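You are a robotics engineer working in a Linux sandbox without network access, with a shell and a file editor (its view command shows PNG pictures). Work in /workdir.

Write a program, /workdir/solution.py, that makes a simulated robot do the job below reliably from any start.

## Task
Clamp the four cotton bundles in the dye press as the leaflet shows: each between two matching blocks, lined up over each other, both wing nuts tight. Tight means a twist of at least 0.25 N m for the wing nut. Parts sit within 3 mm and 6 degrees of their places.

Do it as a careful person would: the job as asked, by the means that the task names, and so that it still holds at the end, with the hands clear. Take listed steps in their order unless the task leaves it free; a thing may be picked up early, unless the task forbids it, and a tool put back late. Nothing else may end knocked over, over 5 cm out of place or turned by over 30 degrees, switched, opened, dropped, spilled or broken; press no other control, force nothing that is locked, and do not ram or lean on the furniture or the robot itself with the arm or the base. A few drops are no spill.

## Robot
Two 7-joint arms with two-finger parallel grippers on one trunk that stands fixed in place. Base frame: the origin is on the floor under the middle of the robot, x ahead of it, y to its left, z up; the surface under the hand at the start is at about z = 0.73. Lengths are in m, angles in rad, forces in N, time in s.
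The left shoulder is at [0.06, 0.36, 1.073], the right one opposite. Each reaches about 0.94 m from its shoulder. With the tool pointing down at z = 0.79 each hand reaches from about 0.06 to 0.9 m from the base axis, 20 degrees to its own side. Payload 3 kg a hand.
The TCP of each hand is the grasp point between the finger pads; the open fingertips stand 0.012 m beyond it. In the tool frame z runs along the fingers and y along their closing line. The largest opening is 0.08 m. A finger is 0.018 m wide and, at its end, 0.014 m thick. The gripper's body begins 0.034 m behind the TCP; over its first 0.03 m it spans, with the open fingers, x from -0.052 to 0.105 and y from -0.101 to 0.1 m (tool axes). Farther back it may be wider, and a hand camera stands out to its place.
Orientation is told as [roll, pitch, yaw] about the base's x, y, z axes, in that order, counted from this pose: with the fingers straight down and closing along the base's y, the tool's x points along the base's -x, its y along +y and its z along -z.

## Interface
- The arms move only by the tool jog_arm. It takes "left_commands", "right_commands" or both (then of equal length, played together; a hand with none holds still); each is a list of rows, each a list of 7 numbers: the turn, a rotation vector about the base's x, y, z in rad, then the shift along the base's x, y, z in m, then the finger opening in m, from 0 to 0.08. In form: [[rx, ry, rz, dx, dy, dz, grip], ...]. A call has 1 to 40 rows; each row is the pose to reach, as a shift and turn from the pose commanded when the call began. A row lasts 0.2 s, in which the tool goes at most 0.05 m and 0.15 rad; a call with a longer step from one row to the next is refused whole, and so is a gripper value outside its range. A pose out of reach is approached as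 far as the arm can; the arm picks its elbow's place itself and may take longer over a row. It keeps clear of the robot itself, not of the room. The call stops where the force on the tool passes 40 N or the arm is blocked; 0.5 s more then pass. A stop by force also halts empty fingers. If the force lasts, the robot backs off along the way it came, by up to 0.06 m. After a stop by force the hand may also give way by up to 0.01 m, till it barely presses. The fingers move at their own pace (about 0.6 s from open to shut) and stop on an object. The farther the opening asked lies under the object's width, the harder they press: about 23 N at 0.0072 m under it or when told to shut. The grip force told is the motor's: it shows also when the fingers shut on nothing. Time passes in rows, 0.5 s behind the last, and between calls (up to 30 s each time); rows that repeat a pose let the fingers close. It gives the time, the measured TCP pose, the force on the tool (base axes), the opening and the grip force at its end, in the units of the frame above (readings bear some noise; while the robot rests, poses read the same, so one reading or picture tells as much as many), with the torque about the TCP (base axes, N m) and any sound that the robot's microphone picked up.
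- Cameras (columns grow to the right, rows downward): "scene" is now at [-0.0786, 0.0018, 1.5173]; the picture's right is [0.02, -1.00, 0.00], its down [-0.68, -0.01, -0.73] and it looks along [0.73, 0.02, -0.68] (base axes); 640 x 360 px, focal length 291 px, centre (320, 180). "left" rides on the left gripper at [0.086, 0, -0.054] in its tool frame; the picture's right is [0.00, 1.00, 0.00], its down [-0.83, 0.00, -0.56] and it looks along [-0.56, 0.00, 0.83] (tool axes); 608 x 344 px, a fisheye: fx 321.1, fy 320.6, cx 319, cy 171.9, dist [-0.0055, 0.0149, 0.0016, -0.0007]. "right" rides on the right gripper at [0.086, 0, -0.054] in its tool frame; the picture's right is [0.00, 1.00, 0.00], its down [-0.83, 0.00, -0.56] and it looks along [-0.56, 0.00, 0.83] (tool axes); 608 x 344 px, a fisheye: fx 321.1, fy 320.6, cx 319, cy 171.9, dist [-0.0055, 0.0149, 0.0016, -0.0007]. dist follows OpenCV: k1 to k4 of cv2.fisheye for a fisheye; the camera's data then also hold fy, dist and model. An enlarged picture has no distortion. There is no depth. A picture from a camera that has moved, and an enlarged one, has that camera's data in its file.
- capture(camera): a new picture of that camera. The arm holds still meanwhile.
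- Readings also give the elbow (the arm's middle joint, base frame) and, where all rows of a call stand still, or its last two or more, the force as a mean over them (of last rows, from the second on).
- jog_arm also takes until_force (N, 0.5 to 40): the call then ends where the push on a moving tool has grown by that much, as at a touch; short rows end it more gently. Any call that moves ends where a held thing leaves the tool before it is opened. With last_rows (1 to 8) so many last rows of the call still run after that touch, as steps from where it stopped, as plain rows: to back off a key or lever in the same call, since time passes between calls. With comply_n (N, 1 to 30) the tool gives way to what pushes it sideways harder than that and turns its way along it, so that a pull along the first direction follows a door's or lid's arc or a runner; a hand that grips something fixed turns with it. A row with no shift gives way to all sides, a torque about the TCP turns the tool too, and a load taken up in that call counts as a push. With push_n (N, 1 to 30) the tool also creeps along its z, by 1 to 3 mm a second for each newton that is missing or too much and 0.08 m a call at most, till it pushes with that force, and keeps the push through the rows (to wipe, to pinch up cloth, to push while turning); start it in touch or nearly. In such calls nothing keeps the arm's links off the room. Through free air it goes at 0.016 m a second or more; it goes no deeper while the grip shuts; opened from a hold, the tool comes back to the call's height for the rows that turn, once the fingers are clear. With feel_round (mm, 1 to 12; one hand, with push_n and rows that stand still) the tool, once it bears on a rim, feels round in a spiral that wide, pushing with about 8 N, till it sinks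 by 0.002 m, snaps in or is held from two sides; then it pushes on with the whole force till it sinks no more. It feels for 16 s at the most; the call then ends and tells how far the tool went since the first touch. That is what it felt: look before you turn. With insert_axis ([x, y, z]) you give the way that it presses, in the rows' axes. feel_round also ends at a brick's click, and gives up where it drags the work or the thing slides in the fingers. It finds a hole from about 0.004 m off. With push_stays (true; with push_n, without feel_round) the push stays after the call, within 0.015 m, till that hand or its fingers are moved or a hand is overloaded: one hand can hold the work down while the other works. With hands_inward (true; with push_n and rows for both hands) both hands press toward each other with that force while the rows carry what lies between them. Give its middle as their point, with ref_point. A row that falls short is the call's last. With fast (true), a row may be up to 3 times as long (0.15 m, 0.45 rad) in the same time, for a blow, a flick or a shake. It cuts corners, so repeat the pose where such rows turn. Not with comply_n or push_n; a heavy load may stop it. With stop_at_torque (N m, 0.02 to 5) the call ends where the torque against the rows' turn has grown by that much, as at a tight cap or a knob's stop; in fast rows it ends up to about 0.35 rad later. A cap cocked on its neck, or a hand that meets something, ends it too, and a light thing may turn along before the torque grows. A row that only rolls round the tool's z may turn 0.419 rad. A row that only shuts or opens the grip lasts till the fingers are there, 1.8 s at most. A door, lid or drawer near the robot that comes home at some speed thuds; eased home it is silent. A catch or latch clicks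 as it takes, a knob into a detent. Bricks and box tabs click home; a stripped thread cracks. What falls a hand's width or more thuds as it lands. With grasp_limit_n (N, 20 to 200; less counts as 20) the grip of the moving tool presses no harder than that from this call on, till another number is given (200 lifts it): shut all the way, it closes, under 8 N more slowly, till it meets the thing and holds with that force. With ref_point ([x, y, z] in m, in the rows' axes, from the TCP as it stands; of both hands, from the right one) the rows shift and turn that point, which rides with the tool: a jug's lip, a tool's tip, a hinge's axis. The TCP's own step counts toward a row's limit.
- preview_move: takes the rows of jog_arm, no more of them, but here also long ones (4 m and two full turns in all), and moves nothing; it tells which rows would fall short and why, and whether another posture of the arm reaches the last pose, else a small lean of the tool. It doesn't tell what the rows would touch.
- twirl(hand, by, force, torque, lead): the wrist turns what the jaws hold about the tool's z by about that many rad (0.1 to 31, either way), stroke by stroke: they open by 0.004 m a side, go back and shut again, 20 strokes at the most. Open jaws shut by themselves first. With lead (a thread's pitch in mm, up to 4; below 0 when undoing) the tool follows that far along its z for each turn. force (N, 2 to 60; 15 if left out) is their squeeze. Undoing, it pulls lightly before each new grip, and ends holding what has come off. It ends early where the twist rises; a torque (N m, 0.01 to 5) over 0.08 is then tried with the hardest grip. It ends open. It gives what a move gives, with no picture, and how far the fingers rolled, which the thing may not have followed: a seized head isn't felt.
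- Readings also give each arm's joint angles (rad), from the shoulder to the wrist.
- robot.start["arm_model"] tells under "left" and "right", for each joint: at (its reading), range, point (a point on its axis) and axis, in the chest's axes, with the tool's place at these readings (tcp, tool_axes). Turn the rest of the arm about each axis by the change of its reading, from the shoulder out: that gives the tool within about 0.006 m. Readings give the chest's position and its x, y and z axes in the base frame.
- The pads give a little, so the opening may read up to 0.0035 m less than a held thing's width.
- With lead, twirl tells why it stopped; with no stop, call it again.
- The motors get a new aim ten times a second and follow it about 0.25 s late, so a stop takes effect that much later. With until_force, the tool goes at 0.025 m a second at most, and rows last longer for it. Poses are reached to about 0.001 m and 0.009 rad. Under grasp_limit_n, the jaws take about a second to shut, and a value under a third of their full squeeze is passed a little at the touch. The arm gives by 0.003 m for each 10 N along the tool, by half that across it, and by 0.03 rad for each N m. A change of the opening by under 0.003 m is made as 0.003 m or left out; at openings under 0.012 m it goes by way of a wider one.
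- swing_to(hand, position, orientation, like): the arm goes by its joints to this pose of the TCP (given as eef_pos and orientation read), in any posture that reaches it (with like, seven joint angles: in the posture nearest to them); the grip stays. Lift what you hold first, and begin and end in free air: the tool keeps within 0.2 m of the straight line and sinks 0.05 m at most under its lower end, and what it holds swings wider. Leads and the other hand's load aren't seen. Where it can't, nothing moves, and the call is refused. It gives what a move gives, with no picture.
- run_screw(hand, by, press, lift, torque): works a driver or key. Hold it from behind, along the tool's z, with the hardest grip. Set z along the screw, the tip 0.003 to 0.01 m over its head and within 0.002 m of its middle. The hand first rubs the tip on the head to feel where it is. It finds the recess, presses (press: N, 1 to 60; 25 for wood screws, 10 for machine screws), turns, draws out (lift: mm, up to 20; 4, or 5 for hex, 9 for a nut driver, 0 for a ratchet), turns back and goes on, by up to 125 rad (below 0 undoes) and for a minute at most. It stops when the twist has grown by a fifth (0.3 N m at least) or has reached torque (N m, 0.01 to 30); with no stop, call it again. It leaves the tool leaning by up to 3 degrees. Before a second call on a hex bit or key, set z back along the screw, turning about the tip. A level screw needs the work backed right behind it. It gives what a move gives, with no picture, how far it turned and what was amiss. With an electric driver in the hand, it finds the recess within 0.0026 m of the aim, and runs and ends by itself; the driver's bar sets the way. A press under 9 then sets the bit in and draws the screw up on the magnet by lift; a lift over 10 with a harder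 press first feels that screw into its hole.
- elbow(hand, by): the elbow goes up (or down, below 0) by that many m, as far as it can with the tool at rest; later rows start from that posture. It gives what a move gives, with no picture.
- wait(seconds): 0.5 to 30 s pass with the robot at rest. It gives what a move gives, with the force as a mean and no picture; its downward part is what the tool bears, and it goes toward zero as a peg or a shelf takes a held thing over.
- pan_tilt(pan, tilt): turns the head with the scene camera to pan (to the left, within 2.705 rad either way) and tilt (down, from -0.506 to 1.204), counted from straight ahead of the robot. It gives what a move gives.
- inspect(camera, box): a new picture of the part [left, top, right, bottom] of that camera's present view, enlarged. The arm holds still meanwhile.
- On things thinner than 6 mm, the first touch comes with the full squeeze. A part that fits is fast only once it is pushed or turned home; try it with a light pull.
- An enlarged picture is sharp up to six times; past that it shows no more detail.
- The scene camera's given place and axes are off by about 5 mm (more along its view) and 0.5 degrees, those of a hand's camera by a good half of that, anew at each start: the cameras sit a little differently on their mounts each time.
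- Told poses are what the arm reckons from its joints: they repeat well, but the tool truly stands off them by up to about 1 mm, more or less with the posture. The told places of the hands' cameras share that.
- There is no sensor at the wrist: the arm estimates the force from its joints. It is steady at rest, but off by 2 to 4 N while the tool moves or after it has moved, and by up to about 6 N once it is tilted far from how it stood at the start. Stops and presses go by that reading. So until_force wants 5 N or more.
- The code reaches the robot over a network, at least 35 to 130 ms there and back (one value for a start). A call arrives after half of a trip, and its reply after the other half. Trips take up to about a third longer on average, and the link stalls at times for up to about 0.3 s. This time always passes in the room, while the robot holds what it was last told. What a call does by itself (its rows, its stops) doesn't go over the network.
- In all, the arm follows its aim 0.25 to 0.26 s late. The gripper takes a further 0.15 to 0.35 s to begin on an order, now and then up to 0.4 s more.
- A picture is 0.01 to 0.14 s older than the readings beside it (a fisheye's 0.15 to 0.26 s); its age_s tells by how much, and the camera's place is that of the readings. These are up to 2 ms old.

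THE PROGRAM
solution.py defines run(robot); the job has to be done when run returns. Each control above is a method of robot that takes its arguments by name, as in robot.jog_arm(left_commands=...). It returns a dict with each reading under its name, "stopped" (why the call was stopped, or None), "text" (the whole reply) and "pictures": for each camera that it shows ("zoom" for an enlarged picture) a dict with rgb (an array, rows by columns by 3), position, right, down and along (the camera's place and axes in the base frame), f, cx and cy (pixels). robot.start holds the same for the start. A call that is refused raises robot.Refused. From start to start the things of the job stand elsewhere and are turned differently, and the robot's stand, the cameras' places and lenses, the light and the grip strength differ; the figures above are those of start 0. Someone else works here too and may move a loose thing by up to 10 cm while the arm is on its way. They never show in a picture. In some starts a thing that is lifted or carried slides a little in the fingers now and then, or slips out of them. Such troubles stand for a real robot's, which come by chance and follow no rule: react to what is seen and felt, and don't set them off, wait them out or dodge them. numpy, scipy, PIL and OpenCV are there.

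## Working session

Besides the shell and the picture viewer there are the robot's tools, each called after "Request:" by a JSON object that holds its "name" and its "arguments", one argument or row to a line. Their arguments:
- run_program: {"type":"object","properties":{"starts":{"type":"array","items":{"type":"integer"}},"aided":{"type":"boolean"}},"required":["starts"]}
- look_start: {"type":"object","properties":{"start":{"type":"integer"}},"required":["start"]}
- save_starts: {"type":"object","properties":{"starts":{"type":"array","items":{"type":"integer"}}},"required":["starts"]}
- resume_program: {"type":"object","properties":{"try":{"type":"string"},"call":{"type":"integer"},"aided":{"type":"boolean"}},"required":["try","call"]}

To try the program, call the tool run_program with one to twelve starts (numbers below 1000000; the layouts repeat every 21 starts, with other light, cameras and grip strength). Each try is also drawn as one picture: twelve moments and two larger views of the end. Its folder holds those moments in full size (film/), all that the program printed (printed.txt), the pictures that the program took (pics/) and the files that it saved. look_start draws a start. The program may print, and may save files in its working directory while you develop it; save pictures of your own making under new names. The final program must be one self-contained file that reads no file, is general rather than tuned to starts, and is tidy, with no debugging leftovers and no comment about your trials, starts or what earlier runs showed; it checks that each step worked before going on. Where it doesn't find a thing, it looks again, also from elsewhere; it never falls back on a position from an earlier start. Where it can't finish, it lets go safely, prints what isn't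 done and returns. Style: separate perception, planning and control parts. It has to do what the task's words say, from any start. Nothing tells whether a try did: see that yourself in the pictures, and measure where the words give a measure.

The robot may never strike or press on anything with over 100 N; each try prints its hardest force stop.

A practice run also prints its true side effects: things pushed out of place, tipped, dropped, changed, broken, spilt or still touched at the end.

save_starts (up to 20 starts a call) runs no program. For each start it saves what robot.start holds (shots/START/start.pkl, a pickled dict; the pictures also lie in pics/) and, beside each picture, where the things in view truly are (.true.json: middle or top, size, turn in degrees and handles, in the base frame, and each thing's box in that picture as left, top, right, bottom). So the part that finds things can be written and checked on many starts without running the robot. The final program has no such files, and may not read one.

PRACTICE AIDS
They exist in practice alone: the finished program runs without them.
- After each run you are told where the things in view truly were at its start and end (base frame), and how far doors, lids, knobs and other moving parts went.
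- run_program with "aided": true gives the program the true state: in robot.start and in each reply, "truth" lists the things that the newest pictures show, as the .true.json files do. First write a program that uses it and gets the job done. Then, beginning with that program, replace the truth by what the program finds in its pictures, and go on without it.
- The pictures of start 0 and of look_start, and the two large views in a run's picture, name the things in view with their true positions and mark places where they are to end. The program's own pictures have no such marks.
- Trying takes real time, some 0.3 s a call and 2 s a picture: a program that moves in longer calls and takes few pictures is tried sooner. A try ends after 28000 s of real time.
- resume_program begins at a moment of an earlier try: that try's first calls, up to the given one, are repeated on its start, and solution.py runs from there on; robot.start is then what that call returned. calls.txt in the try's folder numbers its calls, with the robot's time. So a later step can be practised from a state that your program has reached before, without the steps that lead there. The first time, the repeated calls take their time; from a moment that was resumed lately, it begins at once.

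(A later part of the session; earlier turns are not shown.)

```bash
cd /workdir && awk '$1>=413' runs/085_start2023/log.txt | cut -c1-150 | head -30; echo; awk '$1>=197' runs/085_start2030/log.txt | cut -c1-150 | head -30;  echo; n=$(grep DROP runs/085_start2016/log.txt | tail -1 | cut -d' ' -f1); awk -v n=$n '$1>=n' runs/085_start2016/log.txt | cut -c1-150 | head -30
```

```text
413 stop None heard: thud
413 DROP hexagon block [731.0 267.0 926.0] in press [-268.0 1.0 188.0]
414 TROUBLE injected drop 
420 whole press 0.96/727 [1.1 0.2 0.5] [0.0 -0.0 0.0]
421 press 0.96/393 [-0.3 0.0 -0.0] [-0.0 -0.0 -0.0]
424 missing ['hexagon block']
428 missing ['hexagon block']
431 missing ['hexagon block']
437 missing ['hexagon block']
441 missing ['hexagon block', 'cotton bundle']
447 stray None [1.0 0.0 0.0 0.0 0.0 1.0 0.0 0.0 0.0 0.0 1.0 0.0 0.0 0.0 0.0 1.0]
447 stray None [1.0 0.0 0.0 0.0 0.0 1.0 0.0 0.0 0.0 0.0 1.0 0.0 0.0 0.0 0.0 1.0]
447 missing ['hexagon block', 'cotton bundle']
451 right cotton bundle 0.91/385 [650.6 -347.1 739.0] [0.0 0.0 -1.0]
451 missing ['hexagon block']
457 stray None [1.0 0.0 0.0 0.0 0.0 1.0 0.0 0.0 0.0 0.0 1.0 0.0 0.0 0.0 0.0 1.0]
457 missing ['hexagon block']
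466 missing ['hexagon block', 'wing nut']
476 stray None [1.0 0.0 0.0 0.0 0.0 1.0 0.0 0.0 0.0 0.0 1.0 0.0 0.0 0.0 0.0 1.0]
476 stray None [1.0 0.0 0.0 0.0 0.0 1.0 0.0 0.0 0.0 0.0 1.0 0.0 0.0 0.0 0.0 1.0]
476 missing ['hexagon block', 'wing nut']
481 missing ['hexagon block', 'wing nut']
491 stray None [1.0 0.0 0.0 0.0 0.0 1.0 0.0 0.0 0.0 0.0 1.0 0.0 0.0 0.0 0.0 1.0]
491 stray None [1.0 0.0 0.0 0.0 0.0 1.0 0.0 0.0 0.0 0.0 1.0 0.0 0.0 0.0 0.0 1.0]
491 missing ['hexagon block', 'wing nut']

197 stop None heard: thud
197 DROP cotton bundle [749.0 -99.0 931.0] in press [84.0 26.0 192.0]
198 TROUBLE injected drop 
204 whole press 0.90/582 [-0.1 0.1 0.1] [0.0 -0.0 -0.0]
205 press 0.94/480 [-0.1 -0.0 -0.1] [-0.0 0.0 0.0]
208 missing ['cotton bundle']
212 missing ['cotton bundle']
215 missing ['cotton bundle']
221 missing ['cotton bundle']
224 missing ['cotton bundle']
230 stray None [1.0 0.0 0.0 0.0 0.0 1.0 0.0 0.0 0.0 0.0 1.0 0.0 0.0 0.0 0.0 1.0]
230 missing ['cotton bundle']
233 missing ['cotton bundle']
239 stray None [1.0 0.0 0.0 0.0 0.0 1.0 0.0 0.0 0.0 0.0 1.0 0.0 0.0 0.0 0.0 1.0]
239 missing ['cotton bundle']
242 missing ['cotton bundle']
248 stray 0.87/367 [743.0 -62.2 774.4] [-15.4 16.3 -89.4]
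248 top 0.82/51 [0.3 0.7 -0.0] [-0.2 -0.6 -1.7]
248 ACTION None
248 TROUBLE no way to get the cotton bundle to its place 
253 whole press 0.90/579 [0.5 0.2 0.1] [0.0 -0.0 -0.0]
254 press 0.92/466 [-0.2 -0.1 0.0] [-0.0 -0.0 0.0]
265 missing ['cotton bundle', 'triangle block', 'hexagon block', 'middle board', 'round block', 'square block', 'clamp bar', 'washer', 'wing nut']
270 right cotton bundle 0.98/256 [772.9 -323.9 739.0] [0.0 0.0 6.0]
271 right cotton bundle 0.98/245 [677.7 -323.8 739.0] [0.0 0.0 -2.1]
272 right cotton bundle 0.96/256 [677.8 -223.6 739.0] [0.0 0.0 83.9]
273 right hexagon block 0.98/172 [773.1 421.1 739.0] [0.0 0.0 54.0]
274 right square block 0.97/180 [773.1 343.0 739.0] [0.0 0.0 45.4]
275 right round block 0.96/90 [683.1 187.0 739.0] [0.0 0.0 -1.3]
276 right square block 0.97/119 [683.0 420.6 739.0] [0.0 0.0 74.9]

941 DROP cotton bundle [731.0 -105.0 930.0] in press [87.0 -3.0 191.0]
942 TROUBLE injected drop 
```

```bash
cd /workdir && sed -n 1,330p src/30_planning.py
```

```text
# ======================================================================================
# Planning
# ======================================================================================

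UPPER_ARM, FOREARM, WRIST_OFFSET, TOOL_LENGTH = 0.3266, 0.3928, 0.088, 0.207
EASY_STRETCH, FULL_STRETCH = 0.695, 0.711
WRIST_MIDDLE, WRIST_RANGE = 0.785, 3.0  # the last 0.14 rad of that range come from the elbow
OVER_RODS = MAT_Z + ROD_TOP + 0.04
HOVER = 0.04
CLEARANCE = 0.003
SPARE_OPENING, ROD_OPENING = 0.01, 0.04
HOOK_DEPTH = 0.004
OPEN_MAT = 0.09  # this far from the press the hand has room at any turn
TRAILS = (0.35, 0.2, 0.7)  # how far behind the hook a dragged plank pivots: likely, at least, at most
WALK_COST = 3  # moving the press is as much work as moving this many parts
PARKED_JOINTS = (-0.53, -0.33, 0.0, 2.68, 0.0, 0.78, -0.83)


def shoulder(hand):
    return np.array([0.06, 0.36 * SIDE[hand], 1.073])


def bearing(hand, point):
    x, y = point[:2] - shoulder(hand)[:2]
    return np.arctan2(y, x)


def tool_pose(position, yaw, lean=(0, 0, 0)):
    """The tool pointing down at that yaw, then leant by a level rotation vector."""
    return pose(position, turn=lean) @ pose(yaw=yaw) @ DOWN


def middle_yaw(hand, point):
    """The tool's yaw at that point when the wrist is in the middle of its range."""
    return bearing(hand, point) - SIDE[hand] * WRIST_MIDDLE


def yaw_and_lean(hand, tool):
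    """The reverse of tool_pose, with the yaw counted so that it lies in the wrist's range."""
    middle = middle_yaw(hand, tool[:3, 3])
    yaw = middle + wrap(yaw_of(tool @ DOWN) - middle)
    return yaw, turn_of(tool @ DOWN @ pose(yaw=-yaw))


def arm_joints(hand, tool):
    """With the elbow up: where the elbow and the wrist are, and the direction from the wrist to the tool's axis."""
    axis, root = tool[:3, 2], shoulder(hand)
    flange, elbow = tool[:3, 3] - TOOL_LENGTH * axis, root
    for _ in range(3):
        ahead = unit(flange - elbow - axis * (axis @ (flange - elbow)))
        wrist = flange - WRIST_OFFSET * ahead
        stretch, line = norm(wrist - root), unit(wrist - root)
        along = min(UPPER_ARM, (stretch ** 2 + UPPER_ARM ** 2 - FOREARM ** 2) / (2 * stretch))
        elbow = root + along * line + np.sqrt(max(0, UPPER_ARM ** 2 - along ** 2)) * unit(UP - line * line[2])
    return elbow, wrist, ahead


def posture(hand, tool):
    """The wrist's distance from the shoulder, its roll off the middle and its bend."""
    elbow, wrist, ahead = arm_joints(hand, tool)
    roll = wrap(np.arctan2(-ahead @ tool[:3, 1], -ahead @ tool[:3, 0]) + SIDE[hand] * WRIST_MIDDLE)
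    return norm(wrist - shoulder(hand)), roll, np.arctan2((wrist - elbow) @ ahead, (wrist - elbow) @ tool[:3, 2])


def strain(hand, tool):
    """How near a pose is to the arm's limits: 0 where it is easy, infinite where it is out of reach."""
    stretch, roll, bend = posture(hand, tool)
    if not (0.25 < stretch < FULL_STRETCH and abs(roll) < WRIST_RANGE and bend > 0.1):
        return np.inf
    return 40 * max(0, stretch - EASY_STRETCH) + max(0, abs(roll) - 2.7)


def reaches(hand, point):
    return posture(hand, tool_pose(point, 0))[0] < (EASY_STRETCH + FULL_STRETCH) / 2


def outstretched(hand, point, yaw):
    """Tool poses at the point, first upright, then with the fingers pointing more and more along that yaw."""
    return [tool_pose(point, yaw - SIDE[hand] * turn) @ pose(turn=(0, lean, 0)) for turn, lean in
            [(0, 0), (np.pi / 2, 0), (-np.pi / 2, 0)] + [(np.pi, lean) for lean in np.arange(0, 0.95, 0.1)]]


def parking(hand):
    return tool_pose((0.40, 0.56 * SIDE[hand], 0.98), -0.3 * SIDE[hand])


def lookout(hand, point, turn, height=0.32, slant=0.45):
    """A tool pose in reach whose camera sees the point from that high, turned that far off the arm's line."""
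    tool = tool_pose((0, 0, 0), bearing(hand, point) - SIDE[hand] * turn)
    tool[:3, 3] = point - apply(tool, CAMERA_AT + height * np.array([-np.tan(slant), 0, 1]))
    while posture(hand, tool)[0] > EASY_STRETCH:
        tool[:2, 3] -= 0.01 * heading(bearing(hand, tool[:3, 3]))
    return tool


def nearer_hand(point):
    return min(HANDS, key=lambda hand: norm(point - shoulder(hand)))


def hand_gap(tool, opening, surroundings):
    """How far the hand is from its surroundings; the fingertips may come nearer end on."""
    limits = np.array(finger_boxes(opening) + list(HAND_BOXES))
    limits[:, 2] = np.minimum(limits[:, 2], FINGER_TIP - CLEARANCE - 0.001)
    middles, halves = limits.mean(2), np.ptp(limits, axis=2) / 2
    corners = apply(tool, middles[:, None] + halves[:, None] * grid(*[(-1, 1)] * 3)).reshape(-1, 3)
    x, y, z = points = apply(inv(tool), surroundings.points).T
    points = points[:, (np.abs(x) < 0.15) & (np.abs(y) < 0.15) & (z < 0.03)]
    gaps = np.maximum.reduce([np.abs(points[axis] - middles[:, axis, None]) - halves[:, axis, None]
                              for axis in range(3)])
    return min(surroundings.gap(corners), gaps.min(initial=1))


def clears_forearm(hand, tool, surroundings, place=EYE):
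    """Whether the forearm, which bulges inward at the wrist, is clear; it only comes low when the tool leans."""
    lean = tilt_of(tool @ DOWN)
    if lean < 0.1:
        return True
    elbow, wrist, ahead = arm_joints(hand, tool)
    axes = [unit(elbow - wrist), SIDE[hand] * np.cross(tool[:3, 2], ahead)]
    middles = wrist + grid(np.arange(0, 0.25, 0.03), (0, 0.03, 0.06, 0.09)) @ axes
    return surroundings.gap(apply(inv(place), middles)) > 0.05 + 0.025 * lean


def between(hand, poses, step, turn_step):
    """Tool poses in short steps from the first of the poses through the others."""
    path = []
    for start, end in zip(poses, poses[1:]):
        (yaw0, lean0), (yaw1, lean1) = yaw_and_lean(hand, start), yaw_and_lean(hand, end)
        shift = end[:3, 3] - start[:3, 3]
        turn = abs(yaw1 - yaw0) + 1.8 * norm(lean1 - lean0)
        count = int(np.ceil(max(norm(shift) / step, turn / turn_step, 1)))
        path += [tool_pose(start[:3, 3] + s * shift, yaw0 + s * (yaw1 - yaw0), lean0 + s * (lean1 - lean0))
                 for s in np.arange(1, count + 1) / count]
    return path


def route(hand, start, end, opening, load, surroundings):
    """Waypoints from start to end, as low as they can be with the hand and its load well clear."""
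    def is_clear(tool):
        room = min(0.015, 0.002 + 0.3 * min(norm((tool - other)[:2, 3]) for other in (start, end)))
        return hand_gap(tool, opening, surroundings) > room and clears_forearm(hand, tool, surroundings) and (
            load is None or load.kind.shape.gap(apply(inv(tool @ load.pose), surroundings.points)) > room)

    lowest = min(max(start[2, 3], end[2, 3]), OVER_RODS + 0.01)
    for z in np.r_[np.arange(lowest, OVER_RODS + 0.035, 0.02), OVER_RODS + 0.05]:
        aloft = [at_height(tool, max(z, tool[2, 3])) for tool in (start, end)]
        if all(map(is_clear, between(hand, aloft, 0.015, 0.1))):
            break
    return aloft + [end]


def clearing_height(part, press):
    """How far a part is lifted before it is carried; one that sits on the rods has to leave them."""
    rods = apply(inv(part.pose) @ press, [[x, 0, part.pose[2, 3] - MAT_Z] for x in (-ROD_X, ROD_X)])
    if part.kind in ON_RODS and part.kind.shape.gap(rods) < 0.003:
        return max(0.02, MAT_Z + ROD_TOP + 0.018 - part.pose[2, 3])
    return HOVER


def viewing_height(kind):
    """How far over its grip the hand's camera sees the whole of a part."""
    return max(HOVER, 0.7 * kind.radius)


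def entry_height(step):
    """How far over its place a part meets the rods' tips or the rim of its pocket."""
    return ROD_TOP - step.pose[2, 3] if step.kind in ON_RODS else POCKET_DEPTH


def landmark_of(step):
    """The body, in the frame of the press, that a small part has to fit on or into; None if it only lies."""
    if step.kind in (WASHER, NUT):
        return ROD_TIP, pose((step.pose[0, 3], 0, 0))
    holders = [Part(BASE, EYE)] + [other for other in STEPS if other.kind is BOARD]
    return next((holder.body for holder in holders if holder.pose[2, 3] < step.pose[2, 3]
                 < holder.pose[2, 3] + holder.kind.height), None)


# ---- Gripping and moving parts

@dataclass
class Hold:
    """A way for a hand to hold a part that lies at a pose."""
    hand: str
    grip: Grip
    pose: np.ndarray
    cost: float

    @property
    def tool(self):
        return self.pose @ self.grip.tool

    @property
    def opening(self):
        return self.grip.width + SPARE_OPENING


def holds(part, surroundings, hands, grips):
    """The holds on a part that are in reach and leave the open hand clear; deep, firm ones cost least."""
    found = []
    for frame, grip in product([unrolled(part.pose) @ turn for turn in part.kind.turns()], grips):
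        tool = frame @ grip.tool
        if tilt_of(tool @ DOWN) > 1.1:
            continue
        able = [Hold(hand, grip, frame, strain(hand, tool) + 20 * grip.tool[2, 3] + (not grip.is_firm))
                for hand in hands]
        able = [hold for hold in able if hold.cost < np.inf and clears_forearm(hold.hand, tool, surroundings)]
        gap = hand_gap(tool, able[0].opening, surroundings) if able else 0
        if gap >= CLEARANCE:
            found += [replace(hold, cost=hold.cost + 300 * max(0, 0.004 - gap)) for hold in able]
    return found


def able_hands(part, bench, press):
    """The hands that can hold a part in some way with the press at that pose."""
    surroundings = replace(bench.without(part), press=press).surroundings()
    return {hold.hand for hold in holds(part, surroundings, HANDS, part.kind.grips)}


def firm_grips(part):
    return [grip for grip in part.kind.grips if grip.is_firm and tilt_of(part.pose) < 0.01]


def useful_grips(part):
    """The grips with which a part can be fitted into the press, stood upright or laid flat."""
    if is_on_side(part.pose):
        return [grip for grip in part.kind.grips if (part.kind.tipping @ grip.tool)[2, 0] > 0.7]
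    return firm_grips(part) or part.kind.grips


@dataclass
class Transfer:
    part: Part
    take: Hold
    put: Hold
    step: Part = None  # the leaflet's step that it does, if any

    @property
    def cost(self):
        turn = yaw_and_lean(self.take.hand, self.take.tool)[0] - yaw_and_lean(self.put.hand, self.put.tool)[0]
        return self.take.cost + self.put.cost + 0.2 * abs(turn) + norm((self.take.pose - self.put.pose)[:3, 3])


def best_transfer(parts, goals, bench, firm=True):
    """The cheapest way to bring one of the parts to one of the goal poses in one go, or None."""
    transfers = []
    for part in parts:
        surroundings = bench.without(part).surroundings()
        takes = holds(part, surroundings, HANDS, firm_grips(part) if firm else part.kind.grips)
        hands, grips = {take.hand for take in takes}, {take.grip for take in takes}
        puts = [hold for goal in goals for hold in holds(Part(part.kind, goal), surroundings, hands, grips)]
        transfers += [Transfer(part, take, put) for take, put in product(takes, puts)
                      if take.hand == put.hand and take.grip is put.grip
                      and not (bench.shuns(take.tool) or bench.shuns(put.tool))]
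    return min(transfers, key=lambda transfer: transfer.cost, default=None)


def goal_poses(step, press):
    """The poses that a step allows; a nut can be set on at any turn."""
    return swivelled(press @ step.pose, np.arange(6 if step.kind is NUT else 1) * np.pi / 6)


def free_spots(part, bench, taken):
    """Spots clear of the outlines taken; first those that are near, roomy and away from any edge."""
    radius = min(part.kind.radius, 0.05)
    local = grid(*[np.linspace(-far, far, round(far / 0.004)) for far in WORK_SIZE / 2 - radius - 0.004])
    past = box_gap(local, MAT_SIZE / 2)
    local = np.c_[local, -MAT_THICKNESS * (past > 0)][np.abs(past - 0.005) > radius + 0.008]
    spots, to_step = apply(bench.mat, local), np.abs(np.abs(local[:, 1]) - MAT_SIZE[1] / 2)
    room = np.min([outline_gaps(spots, outline) for outline in taken], 0) - radius
    costs = (norm(spots - part.middle, axis=1) + 40 * np.maximum(0, 0.03 - room) + 5 * np.maximum(0, 0.065 - to_step)
             + 10 * np.maximum(0, 0.06 - local[:, 0] - MAT_SIZE[0] / 2) + 8 * np.maximum(0, spots[:, 0] - 0.75))
    spots = spots[[index for index in np.argsort(costs) if room[index] > 0.01]]
    while len(spots):
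        yield spots[0]
        spots = spots[norm(spots - spots[0], axis=1) > 0.025]
    for step in bench.stack:
        if step.kind is BAR and not is_on_side(part.pose):
            yield apply(bench.press @ step.pose, UP * BAR.height)


def best_move(part, bench, suits, attitude, release, keep_clear=()):
    """A transfer to a free spot where the part, let go in one attitude and resting in another, suits; or None."""
    kind, others = part.kind, [bench.base, *bench.without(part).loose]
    taken = [other.footprint for other in others] + list(keep_clear)
    hands = able_hands(part, bench, bench.press)
    yaws = np.arange(0, 2 * np.pi / (1 if is_on_side(part.pose) else kind.folds) - 0.01, np.pi / 6)

    def is_free(rest):
        past = past_mat(bench.mat, with_z(rest.footprint, 0))
        return rest.pose[2, 3] > MAT_Z + BASE_TOP or not (
            past.min() < 0 < past.max() or in_the_way(taken, [rest], 0.009)
            or in_the_way([rest.footprint], others, 0.009))

    for spot in free_spots(part, bench, taken):
        if any(reaches(hand, spot + UP * FINGER_TIP) for hand in hands):
            rests = [Part(kind, pose(spot, yaw) @ attitude) for yaw in yaws]
            goals = [rest.pose @ inv(attitude) @ release for rest in rests if is_free(rest) and suits(rest)]
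            transfer = goals and best_transfer([part], goals, bench, firm=False)
            if transfer:
                return transfer
    return None


def settled(frame, mat):
    """Where a part comes to rest that is let go at that pose."""
    if is_on_side(frame) or tilt_of(frame) < 0.01:
        return frame
    return at_height(levelled(frame), MAT_Z if past_mat(mat, frame[:3, 3]) < 0 else TABLE_Z)


def best_relay(part, goals, bench):
    """A move after which the part stands upright and can be brought to one of the goals in one go."""
    release = part.kind.tipping if is_on_side(part.pose) else EYE
    return best_move(part, bench, lambda rest: best_transfer([rest], goals, bench.without(part)), EYE, release)


def best_righting(part, bench):
    """A move after which a part that lies on its side stands upright."""
    return is_on_side(part.pose) and best_move(
        part, bench, lambda rest: stays_handy(rest, bench.without(part)), EYE, part.kind.tipping)


def stays_handy(part, bench):
    """Whether a part can still be gripped when its turn comes and the press is that much fuller."""
    turn = max(index for index, step in enumerate(STEPS) if step.kind is part.kind)
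    others = [other for other in bench.without(part).loose if other.kind in [step.kind for step in STEPS[turn:]]]
    return bool(holds(part, replace(bench, stack=STEPS[:turn], loose=others).surroundings(), HANDS, useful_grips(part)))
```

```bash
cd /workdir && sed -n 330,705p src/30_planning.py
```

```text
def best_stowing(part, bench, keep_clear=(), press=None):
    """A move out of the way, to where the part stays handy with the press at that pose."""
    later = replace(bench.without(part), press=bench.press if press is None else press)
    attitude = part.kind.lying if is_on_side(part.pose) else EYE
    return best_move(part, bench, lambda rest: stays_handy(rest, later), attitude, attitude, keep_clear)


def in_the_way(outlines, parts, margin):
    middles = np.array([part.middle for part in parts]).reshape(-1, 3)
    gaps = np.transpose([outline_gaps(middles, outline) for outline in outlines])
    return [part for part, row in zip(parts, gaps) if any(
        gap < 1.2 * part.kind.radius + margin and part.gap(outline) < margin for outline, gap in zip(outlines, row))]


# ---- Dragging and sweeping what can't be gripped where it lies

@dataclass
class Drag:
    """A corner of the shut fingers hooks into a plank's hole and pulls it along; the path is the tool's."""
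    part: Part
    hand: str
    path: list
    swept: list
    blockers: list


def hook_pose(hand, hole, side):
    """The tool pose with that corner of the shut fingers at the hole, leaning no more than it has to."""
    corner = np.array([-FINGER_WIDTH / 2, side * 0.0125, FINGER_TIP])
    upright = tool_pose(hole, bearing(hand, hole) + np.pi)
    tools = [upright @ pose(turn=(0, lean, 0)) @ pose(yaw=side * 0.28 / lean) @ pose(-corner)
             for lean in np.linspace(0.45, 0.78, 12)]
    return min(tools, key=lambda tool: strain(hand, tool) + 1.5 * tilt_of(tool @ DOWN))


def trailing(frame, end, way, trail):
    """The poses of a plank whose hole is pulled along the way, while it swings about a point that far behind."""
    hole, pivot = apply(frame, [(end * ROD_X, 0, 0), (end * (ROD_X - trail), 0, 0)])
    for spot in np.linspace(hole, hole + way, 2 + int(norm(way) / 0.02)):
        ahead = unit(spot - pivot)
        pivot = spot - trail * ahead
        yield pose(spot - ROD_X * ahead, np.arctan2(end * ahead[1], end * ahead[0]))


def is_passable(hand, path, surroundings):
    """Whether the shut hand can go along the path."""
    return all(strain(hand, tool) < np.inf and hand_gap(tool, 0, surroundings) > CLEARANCE
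               and clears_forearm(hand, tool, surroundings) for tool in path)


def drag_of(part, end, way, bench):
    """The drag by the hole at that end; None if it is out of reach or something fixed is in the way."""
    fixed, hole = replace(bench, loose=[]).surroundings(), apply(part.pose, (end * ROD_X, 0, part.kind.height))
    swept = [Part(part.kind, frame).footprint for trail in TRAILS for frame in trailing(part.pose, end, way, trail)]
    if in_the_way(swept[1:], [bench.base], 0.003):
        return None
    hand = nearer_hand(hole)
    for side in (-SIDE[hand], SIDE[hand]):
        path = [raised(hook_pose(hand, spot, side), -HOOK_DEPTH) for spot in np.linspace(hole, hole + way, 8)]
        if not bench.shuns(path[0]) and is_passable(hand, path, fixed):
            points = np.concatenate([apply(tool, HAND_POINTS) for tool in path])
            swept.append(hull(points[points[:, 2] < MAT_Z + NUT.height + 0.005]))
            return Drag(part, hand, path, swept, in_the_way(swept, bench.without(part).loose, 0.007))
    return None


def best_drag(part, bench):
    """The shortest drag, past the fewest other parts, after which a plank can be gripped with ease."""
    fixed = replace(bench, loose=[]).surroundings()

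    def is_handy(frame):
        rest = Part(part.kind, frame)
        return (past_mat(bench.mat, apply(frame, [(-ROD_X, 0, 0), (ROD_X, 0, 0)])).max() < -0.01
                and any(strain(hold.hand, hold.tool) == 0 for hold in holds(rest, fixed, HANDS, firm_grips(rest))))

    drags = []
    for end, yaw in product((-1, 1), yaw_of(bench.mat) + np.arange(-5, 6) * np.pi / 12):
        ways = (with_z(-length * heading(yaw), 0) for length in np.arange(0.03, 0.3, 0.01))
        way = next((way for way in ways if is_handy([*trailing(part.pose, end, way, TRAILS[0])][-1])), None)
        drags.append(way is not None and drag_of(part, end, way, bench))
    return min(filter(None, drags), default=None,
               key=lambda drag: norm((drag.path[-1] - drag.path[0])[:3, 3]) + 0.02 * len(drag.blockers))


@dataclass
class Sweep:
    """The shut fingertips push a small part along the mat; the path is the tool's."""
    part: Part
    hand: str
    path: list


def ways_out(part, bench, keep_clear):
    """The straight ways on which a part can slide to open ground in reach; beside the mat they lead away from it."""
    spot, is_on_mat = with_z(part.middle[:2], MAT_Z + FINGER_TIP), part.bottom > MAT_Z - MAT_THICKNESS / 2
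    for yaw in yaw_of(bench.press) + np.arange(24) * np.pi / 12:
        spots = spot + with_z(np.outer(np.arange(0, 0.3, 0.01), heading(yaw)), 0)
        gaps, off_mat = outline_gaps(spots, bench.base.footprint), past_mat(bench.mat, spots)
        past = off_mat if is_on_mat else box_gap(apply(inv(bench.mat), spots)[:, :2], WORK_SIZE / 2)
        is_open = np.all([gaps > OPEN_MAT] + [outline_gaps(spots, outline) > OPEN_MAT / 2 for outline in keep_clear], 0)
        end = 3 + np.argmax(is_open[3:])
        swept = hull(np.r_[part.footprint, part.footprint + (spots[end] - spot)[:2]])
        if (is_open[end] and gaps[:end].min() > min(gaps[0], part.kind.radius) - 0.001
                and past[end] < max(-0.04, past[0] + 0.003) and reaches(nearer_hand(spots[end]), spots[end])
                and (is_on_mat or off_mat[end] > off_mat[0] + 0.02)
                and not in_the_way([swept], bench.without(part).loose, 0.003)):
            yield spots[end] - spot


def sweep_along(ways, part, tips_at, bench):
    """The first sweep, with the fingertips at that height, that meets a part most squarely; None if there is none."""
    everything, others = bench.surroundings(), bench.without(part).surroundings()
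    upright = top_grips(0, 0.001, np.arange(4) * np.pi / 2)
    for aside, way in product(sorted(np.arange(-3, 4) * 0.005, key=abs), ways):
        frame = pose(with_z(part.middle[:2], tips_at - 0.001), np.arctan2(way[1], way[0]))
        back = apply(inv(frame), with_z(part.footprint, 0))[:, 0].min()
        for hand, push in product(HANDS, upright + leaning(upright)):
            path = [frame @ pose((back + x, aside, 0)) @ push.tool for x in np.arange(-0.022, norm(way), 0.015)]
            if (not bench.shuns(path[0]) and is_passable(hand, path[:1], everything)
                    and is_passable(hand, path, others)):
                return Sweep(part, hand, path)
    return None


def best_sweep(part, bench, keep_clear=()):
    """The shortest sweep to open ground of a small part that lies low, but stands out over the mat's level."""
    return (part.kind not in PLANKS and part.bottom < MAT_Z + 0.004 < part.top
            and sweep_along(sorted(ways_out(part, bench, keep_clear), key=norm), part, MAT_Z + 0.001, bench))


def best_toppling(part, bench):
    """A short push, high on its hub, that tips a nut off its wings and onto its side."""
    yaws = np.arctan2(*part.pose[1::-1, 2]) + np.array([0, -0.35, 0.35, -0.7, 0.7])
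    return is_on_wings(part) and sweep_along(with_z(-0.01 * heading(yaws), 0), part, part.bottom + 0.01, bench)


# ---- Walking the press into reach

@dataclass
class Stride:
    """One end of the press is lifted by its rod, pulled, swung about the other end and pulled again."""
    end: int
    first_pull: float
    yaw: float
    last_pull: float

    def poses(self, press):
        def pulled(frame, length):
            return [frame @ pose((self.end * way, 0, 0)) for way in np.linspace(0, length, 2 + int(length / 0.04))]

        path = pulled(press, self.first_pull)
        heel, swing = apply(path[-1], (-self.end * BASE_SIZE[0] / 2, 0, 0)), wrap(self.yaw - yaw_of(press))
        path += [swung(path[-1], heel, angle) for angle in np.linspace(0, swing, 2 + int(abs(swing) / 0.1))[1:]]
        return path + pulled(path[-1], self.last_pull)[1:]

    def tool_path(self, press, stack):
        """The hand that can do it with the least lean, and its poses; None if neither can."""
        tops = [step.top for step in stack if step.kind in ON_RODS and self.end * step.pose[0, 3] >= 0]
        if max(tops, default=0) > ROD_TOP - 0.01:
            return None
        rod = apply(press, (self.end * ROD_X, 0, max([ROD_TOP - 0.028, *tops]) + 0.014))
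        options = [(tilt_of(tool @ DOWN) + posture(hand, tool)[0], hand, tool)
                   for hand in HANDS for tool in outstretched(hand, rod, bearing(hand, rod))]
        places, shape = self.poses(press), press_shape(tuple(stack))
        for _, hand, tool in sorted(options, key=lambda option: option[0]):
            path = [place @ inv(press) @ tool for place in places]
            if (all(strain(hand, frame) < 0.4 for frame in path)
                    and all(clears_forearm(hand, frame, shape, place) for frame, place in zip(path, places))
                    and not (stack and hand_gap(inv(press) @ tool, ROD_OPENING, shape) < CLEARANCE)):
                return hand, path
        return None


@dataclass
class Walk:
    goal: np.ndarray
    strides: list
    swept: list
    blockers: list
    cost: float


def walk_of(strides, bench):
    """The walk that the strides make; None if they are out of reach or swing the press off the mat."""
    paths = [[bench.press]]
    for stride in strides:
        paths.append(stride.poses(paths[-1][-1]))
    swept = [apply(frame, with_z(BASE.outline, 0))[:, :2] for path in paths for frame in path]
    overhang = past_mat(bench.mat, with_z(swept, 0))
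    if overhang.max() > overhang[0].max(initial=0) + 0.01 or not all(
            stride.tool_path(path[-1], bench.stack) for stride, path in zip(strides, paths)):
        return None
    blockers = in_the_way(swept, bench.loose, 0.007)
    effort = sum(1 + 40 * part.kind.radius for part in blockers) + 4 * norm(np.diff(swept, axis=0), axis=2).max(1).sum()
    return Walk(paths[-1][-1], strides, swept, blockers, WALK_COST + effort)


def stride_pairs(press, goal):
    """The ways to bring the press to the goal in two strides."""
    length = BASE_SIZE[0]
    for end, overshoot in product((-1, 1), np.arange(0, 0.13, 0.02)):
        way = apply(inv(press) @ goal, (end * (length / 2 + overshoot), 0, 0)) * end + (length / 2, 0, 0)
        swing = np.arcsin(np.clip(way[1] / length, -1, 1))
        pull = way[0] - length * np.cos(swing)
        if abs(way[1]) < length and pull > -0.003:
            yield [Stride(end, max(0, pull), yaw_of(press) + swing, 0), Stride(-end, 0, yaw_of(goal), overshoot)]


def awkwardness(press, bench):
    """How many parts would have to be passed from hand to hand with the press there; infinite if out of reach."""
    total = 0
    for step in bench.to_do:
        place = apply(press @ step.pose, UP * FINGER_TIP)
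        putters = {hand for hand in HANDS if reaches(hand, place)}
        takers = {hand for hand in HANDS for part in bench.loose if part.kind is step.kind
                  and (SIDE[hand] * part.middle[1] > 0 or reaches(hand, part.middle))}
        if not putters or (takers and not putters & takers):
            total += 1 if putters and step.kind not in PLANKS else np.inf
    return total


def crowding(press, bench):
    """About how many parts would lie too near the press there to be gripped."""
    middles = apply(inv(press), np.reshape([part.middle for part in bench.loose], (-1, 3)))
    return np.clip(1 - box_gap(middles[:, :2], BASE_SIZE / 2) / 0.07, 0, 1).sum()


def stands(bench):
    """Poses on the mat at which the press would lie across before the robot."""
    goals = [pose((x, y, MAT_Z), yaw) for x, y, yaw in
             grid(np.arange(0.6, 0.765, 0.01), np.arange(-0.06, 0.065, 0.015), (-np.pi / 2, np.pi / 2))]
    return [goal for goal in goals if past_mat(bench.mat, apply(goal, with_z(BASE.outline, 0))).max() < 0.005]


def best_walk(bench):
    """The walk that brings the press to where it saves the most work; None where it is best left."""
    best, least = None, awkwardness(bench.press, bench)
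    if least <= WALK_COST:
        return None
    goals = stands(bench)
    costs = [10 * awkwardness(goal, bench) + crowding(goal, bench) + 5 * norm((goal - bench.press)[:3, 3])
             for goal in goals]
    for cost, goal in sorted(zip(costs, goals), key=lambda entry: entry[0])[:40]:
        for strides in stride_pairs(bench.press, goal) if cost + WALK_COST + 1 < least else ():
            walk = walk_of(strides, bench)
            if walk and cost + walk.cost < least:
                best, least = walk, cost + walk.cost
    return best if least < np.inf else best_approach(bench)


def single_strides(bench):
    return filter(None, (
        walk_of([Stride(end, pull, yaw_of(bench.press) + swing, pull)], bench)
        for end, pull, swing in product((-1, 1), np.arange(0.01, 0.075, 0.01), np.arange(-0.8, 0.9, 0.2))))


def best_approach(bench):
    """Where two strides don't suffice: the single one that brings the farther rod nearest."""
    def remoteness(walk):
        rods = apply(walk.goal, [[x, 0, ROD_TOP] for x in (-ROD_X, ROD_X)])
        return max(norm(rod - shoulder(nearer_hand(rod))) for rod in rods) + 0.003 * walk.cost

    return min(single_strides(bench), key=remoteness, default=None)


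def best_retreat(part, bench):
    """The least walk of the press after which a part that it hems in can be gripped; None if there is none."""
    def frees(goal):
        nearer = pose(0.008 * unit(with_z((part.pose - goal)[:2, 3], 0))) @ goal
        return (not bench.stack or awkwardness(goal, bench) < np.inf) and able_hands(part, bench, nearer)

    def double_strides():
        for goal in sorted(filter(frees, stands(bench)), key=lambda goal: norm(goal - bench.press))[:40]:
            yield from filter(None, (walk_of(strides, bench) for strides in stride_pairs(bench.press, goal)))

    out_of_the_way = at_height(bench.press, 0)
    if frees(bench.press) or not able_hands(part, bench, out_of_the_way):
        return None
    margin = min(0.007, part.gap(bench.base.footprint) - 0.001)
    return next((walk for walks in (single_strides(bench), double_strides())
                 for walk in sorted(walks, key=lambda walk: walk.cost)
                 if not in_the_way(walk.swept, [part], margin) and frees(walk.goal)), None)


# ---- What to do next

def stowings(parts, bench, keep_clear=(), press=None):
    """Moves that get the parts out of the way, then those for the neighbours that hem them in, then pushes."""
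    yield from (best_stowing(part, bench, keep_clear, press) for part in parts)
    for part in parts:
        near = in_the_way([part.footprint], bench.without(part).loose, 0.025)
        if near and best_stowing(part, bench.without(*near), keep_clear, press):
            room = polygon(part.kind.radius + 0.02, 12) + part.middle[:2]
            yield from (best_stowing(other, bench, [*keep_clear, room], press) for other in near)
    yield from (best_toppling(part, bench) or best_sweep(part, bench, keep_clear) for part in parts)


def draggings(parts, bench, keep_clear=(), press=None):
    for drag in filter(None, (best_drag(part, bench) for part in parts if part.kind in PLANKS)):
        yield from stowings(drag.blockers, bench, [*keep_clear, *drag.swept], press)
        yield None if drag.blockers else drag


def clearings(part, goals, bench):
    """Moves that make room for passing a part from hand to hand."""
    others = bench.without(part).loose
    relay = best_relay(part, goals, bench.without(*others))
    if relay:
        room = polygon(part.kind.radius + 0.03, 12) + relay.put.pose[:2, 3]
        yield from stowings(in_the_way([room], others, 0.001), bench, [room])


def retreats(parts, bench):
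    """Walks of the press away from the parts that it hems in, after the moves that make way for it."""
    for walk in filter(None, (best_retreat(part, bench) for part in parts)):
        yield from stowings(walk.blockers, bench, walk.swept, walk.goal)
        yield walk


def options(bench):
    """What could be done toward the leaflet's next step, the best first; None for what isn't possible."""
    step, strays = bench.to_do[0], in_the_way([bench.base.footprint], bench.loose, 1e-6)
    uppermost = sorted((part for part in bench.loose if part.is_piled or part in strays), key=lambda part: -part.top)
    yield from stowings([part for part in uppermost if part.kind is not step.kind or not firm_grips(part)], bench)

    walk = best_walk(bench)
    later = replace(bench, press=walk.goal) if walk else bench
    cramped = [part for part in bench.loose if not stays_handy(part, later)]
    hemmed = [part for part in cramped  # the press is best moved while it is empty
              if not (bench.stack or part in strays or part.kind in PLANKS or able_hands(part, bench, later.press))]
    if walk:
        yield from stowings(walk.blockers + cramped, bench, walk.swept, walk.goal)
        yield from draggings(walk.blockers, bench, walk.swept, walk.goal)
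        yield from retreats(hemmed, bench)
        yield walk
    yield from stowings([part for part in cramped if part.kind is not step.kind], bench)
    yield from retreats(hemmed, bench)

    parts = [part for part in bench.loose if part.kind is step.kind]
    parts, goals = [part for part in parts if part in uppermost] or parts, goal_poses(step, bench.press)
    transfer = best_transfer(parts, goals, bench)
    yield transfer and replace(transfer, step=step)
    yield from (best_relay(part, goals, bench) for part in parts)
    yield from (best_righting(part, bench) for part in parts)
    yield from stowings([part for part in parts if part in cramped or 0.01 < tilt_of(part.pose) < 1.2], bench)
    yield from draggings(parts, bench)
    for part in parts:
        yield from clearings(part, goals, bench)
        yield best_sweep(part, bench)
    yield from retreats([part for part in parts if part in cramped and part not in strays], bench)


def next_action(bench):
    return next(filter(None, options(bench)), None)


# ---- Turning the nuts

def screwed(nut, angle):
    """A nut's pose after that clockwise turn on its thread."""
    return moved(nut, (0, 0, -THREAD_PITCH * angle / (2 * np.pi), 0, 0, -angle))


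def plan_stroke(hand, nut, angle=np.pi):
    """The tool pose on a nut's hub, and how much of the clockwise angle the wrist can turn from there."""
    hub = nut[:3, 3] + UP * (FINGER_TIP + 0.0035)
    middle, wanted = middle_yaw(hand, hub), np.clip(angle / 2, -1, 1)
    roll = wanted + wrap(yaw_of(nut) - HUB_FLAT - middle - wanted, np.pi)
    return tool_pose(hub, middle + roll), np.clip(angle, roll - 2.6, roll + 2.3)
```

```bash
cd /workdir && sed -n 1,150p src/10_parts.py
```

```text
# ======================================================================================
# Models of the parts and of the hand
# ======================================================================================

TABLE_Z = 0.73
MAT_THICKNESS = 0.009
MAT_Z = TABLE_Z + MAT_THICKNESS
MAT_SIZE = np.array([0.36, 0.90])
WORK_SIZE = MAT_SIZE + [0, 0.24]  # the mat and a strip of the table on either side

BASE_SIZE = np.array([0.26, 0.09])
BASE_TOP = 0.026
ROD_X, ROD_TOP, ROD_RADIUS = 0.108, 0.157, 0.004
POCKET_X, POCKET_DEPTH, POCKET_PLAY = 0.042, 0.005, 0.0008
THREAD_PITCH = 0.00125
HUB_HEIGHT, HUB_RADIUS = 0.011, 0.0085
HUB_FLAT = np.pi / 8  # the fingers settle on a nut's hub at this angle off square to its wings
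WING = np.array([[0.007, 0.0019], [0.0158, 0.0051], [0.0208, 0.019], [0.015, 0.0218], [0.0075, 0.0109]])
WING_TIP = WING[2]
ON_SIDE = pose(turn=(np.pi / 2, 0, 0))
NUT_ROLLS = (0, -0.29, 0.29)  # a nut on its side may roll till a wing touches down
ON_WINGS = pose((0, 0.009, 0.013), turn=(2.12, 0, 0))  # a nut may also rest on both wing tips and its hub's rim

HANDS = ("left", "right")
SIDE = {"left": 1, "right": -1}
FINGER_TIP, FINGER_WIDTH = 0.012, 0.018
MAX_OPENING = 0.08
CAMERA_AT = np.array([0.086, 0.0, -0.054])


@dataclass(eq=False)
class Grip:
    tool: np.ndarray  # the tool's pose in the part's frame
    width: float
    is_firm: bool = True  # good enough to fit the part into the press, not just to move it


@dataclass(eq=False)
class Kind:
    name: str
    shape: Shape
    outline: np.ndarray
    height: float
    folds: int  # in how many turns about its axis it looks the same
    grips: list
    lying: np.ndarray = None  # its pose when it lies on its side
    tipping: np.ndarray = None  # a pose from which it tips upright when it is let go

    @property
    def radius(self):
        return norm(self.outline, axis=1).max()

    def turns(self):
        return [pose(yaw=2 * np.pi * k / self.folds) for k in range(self.folds)]


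def top_grips(width, tips_at, yaws=(0,), aside=0.0, back=0.0):
    """Grips from above, at yaw 0 across the part's y, the fingertips that far over its underside."""
    return [Grip(pose((0, aside, tips_at + FINGER_TIP), yaw) @ DOWN @ pose((-back, 0, 0)), width) for yaw in yaws]


def leaning(grips):
    """The same grips leant about their closing line, to reach farther or past an obstacle."""
    def leant(tool, lean):
        height = 0.0007 + FINGER_TIP * np.cos(lean) + FINGER_WIDTH / 2 * np.sin(abs(lean))
        return at_height(tool @ pose(turn=(0, lean, 0)) @ pose((0, 0, -0.007)), height)

    return [Grip(leant(grip.tool, lean), grip.width, False) for grip in grips for lean in (-0.38, 0.38, 0.58)]


def side_grips(width, spot, axis_height, yaws=(np.pi / 2, -np.pi / 2)):
    """Grips on a part that lies on its side, at that spot of its axis; at yaw 0 they close along it."""
    return [Grip(pose(UP * spot) @ inv(ON_SIDE) @ grip.tool, width, False)
            for grip in top_grips(width, 0.0003 - axis_height, yaws)]


def on_edge(foot, lean, height):
    """The pose of a part that leans over the edge of its foot."""
    return pose((0, -foot, height), turn=(lean, 0, 0)) @ pose((0, foot, 0))


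def is_on_side(frame):
    return abs(tilt_of(frame) - np.pi / 2) < 0.35


def is_on_wings(part):
    return part.kind is NUT and tilt_of(part.pose) > np.pi / 2 and not is_on_side(part.pose)


def unrolled(frame):
    """A part that lies on its side, turned till its x is level, and its axis too unless that dips much."""
    if not is_on_side(frame):
        return frame
    frame = frame @ pose(yaw=wrap(-np.arctan2(frame[2, 0], frame[2, 1]), np.pi))
    return frame @ pose(turn=(np.clip(frame[2, 2] / frame[2, 1], -0.1, 0.1), 0, 0))


def block_kind(name, outline, folds):
    low, high = outline[:, 1].min(), outline[:, 1].max()
    deep, shallow = (top_grips(high - low, tips_at, (0, np.pi)[:1 + folds % 2], aside=(high + low) / 2)
                     for tips_at in (0.002, POCKET_DEPTH + 0.0008))
    shape = Shape(0.002, fuzz=0.00025, is_round=folds > 6).prism(outline, 0, 0.014, rounding=0.0002)
    return Kind(name, shape, outline, 0.014, folds, deep + shallow + leaning(deep))


def board_kind(name, height, pockets):
    outline = rectangle(0.26, 0.056)
    shape = Shape(0.003).prism(outline, 0, height)
    for rim in pockets + [polygon(0.0047, 12) + [x, 0] for x in (-ROD_X, ROD_X)]:
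        shape.rim(rim, height)
    return Kind(name, shape, outline, height, 1 if pockets else 2, top_grips(0.056, 0.002, (0, np.pi), back=0.010))


def rod_shape(low, step, corners):
    """A rod from that height up to its chamfered tip."""
    shape = Shape(step, is_round=True).prism(polygon(ROD_RADIUS, corners), low, ROD_TOP - 0.0015, ends=False)
    return shape.rim(polygon(0.003, corners), ROD_TOP)


def base_kind():
    outline = rectangle(*BASE_SIZE)
    shape = Shape(0.003).prism(outline, 0.008, BASE_TOP - 0.0002).prism(outline, 0, 0.008, edges=False)
    shape.rim(polygon(0.024 + POCKET_PLAY / np.cos(np.pi / 6), 6) + [POCKET_X, 0], BASE_TOP)
    shape.rim(cut_triangle(0.0162 + POCKET_PLAY, 0.024 + POCKET_PLAY) - [POCKET_X, 0], BASE_TOP)
    for x in (-ROD_X, ROD_X):
        shape.join(rod_shape(BASE_TOP, 0.006, 12), pose((x, 0, 0)))
    return Kind("press base", shape, outline, BASE_TOP, 1, [])


def washer_kind():
    outline = polygon(0.013, 40)
    shape = Shape(0.0015, is_round=True).prism(outline, 0, 0.008).rim(polygon(0.0045, 20), 0.008)
    grips = top_grips(0.026, 0.0006)
    grips += leaning(grips) + side_grips(0.026, 0.004, 0.01)
    lying = pose((0, 0.004, 0.013)) @ ON_SIDE
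    return Kind("washer", shape, outline, 0.008, 24, grips, lying, on_edge(0.013, 0.9, 0.002))


def nut_kind():
    bore = polygon(0.0044, 12)
    shape = Shape(0.0015).prism(polygon(HUB_RADIUS, 28), 0, HUB_HEIGHT)
    shape.rim(bore, HUB_HEIGHT).rim(bore, 0, -UP)
    for yaw in (0, np.pi):
        shape.prism(WING, -0.0017, 0.0017, pose(yaw=yaw) @ ON_SIDE)
    outline = rectangle(2 * WING_TIP[0], 2 * HUB_RADIUS)
    grips = top_grips(2 * HUB_RADIUS, 0.001, (-HUB_FLAT, HUB_FLAT))
    grips += [replace(grip, is_firm=False) for grip in top_grips(2 * WING_TIP[0], 0.009, (np.pi / 2,))]
    grips += leaning(grips[:2]) + side_grips(2 * WING_TIP[0], WING_TIP[1] + 0.001, 0.0078)
    grips += side_grips(0.0145, 0.0075, 0.0078, (0, np.pi))
    lying = pose((0, HUB_HEIGHT, 0.0078)) @ ON_SIDE
```

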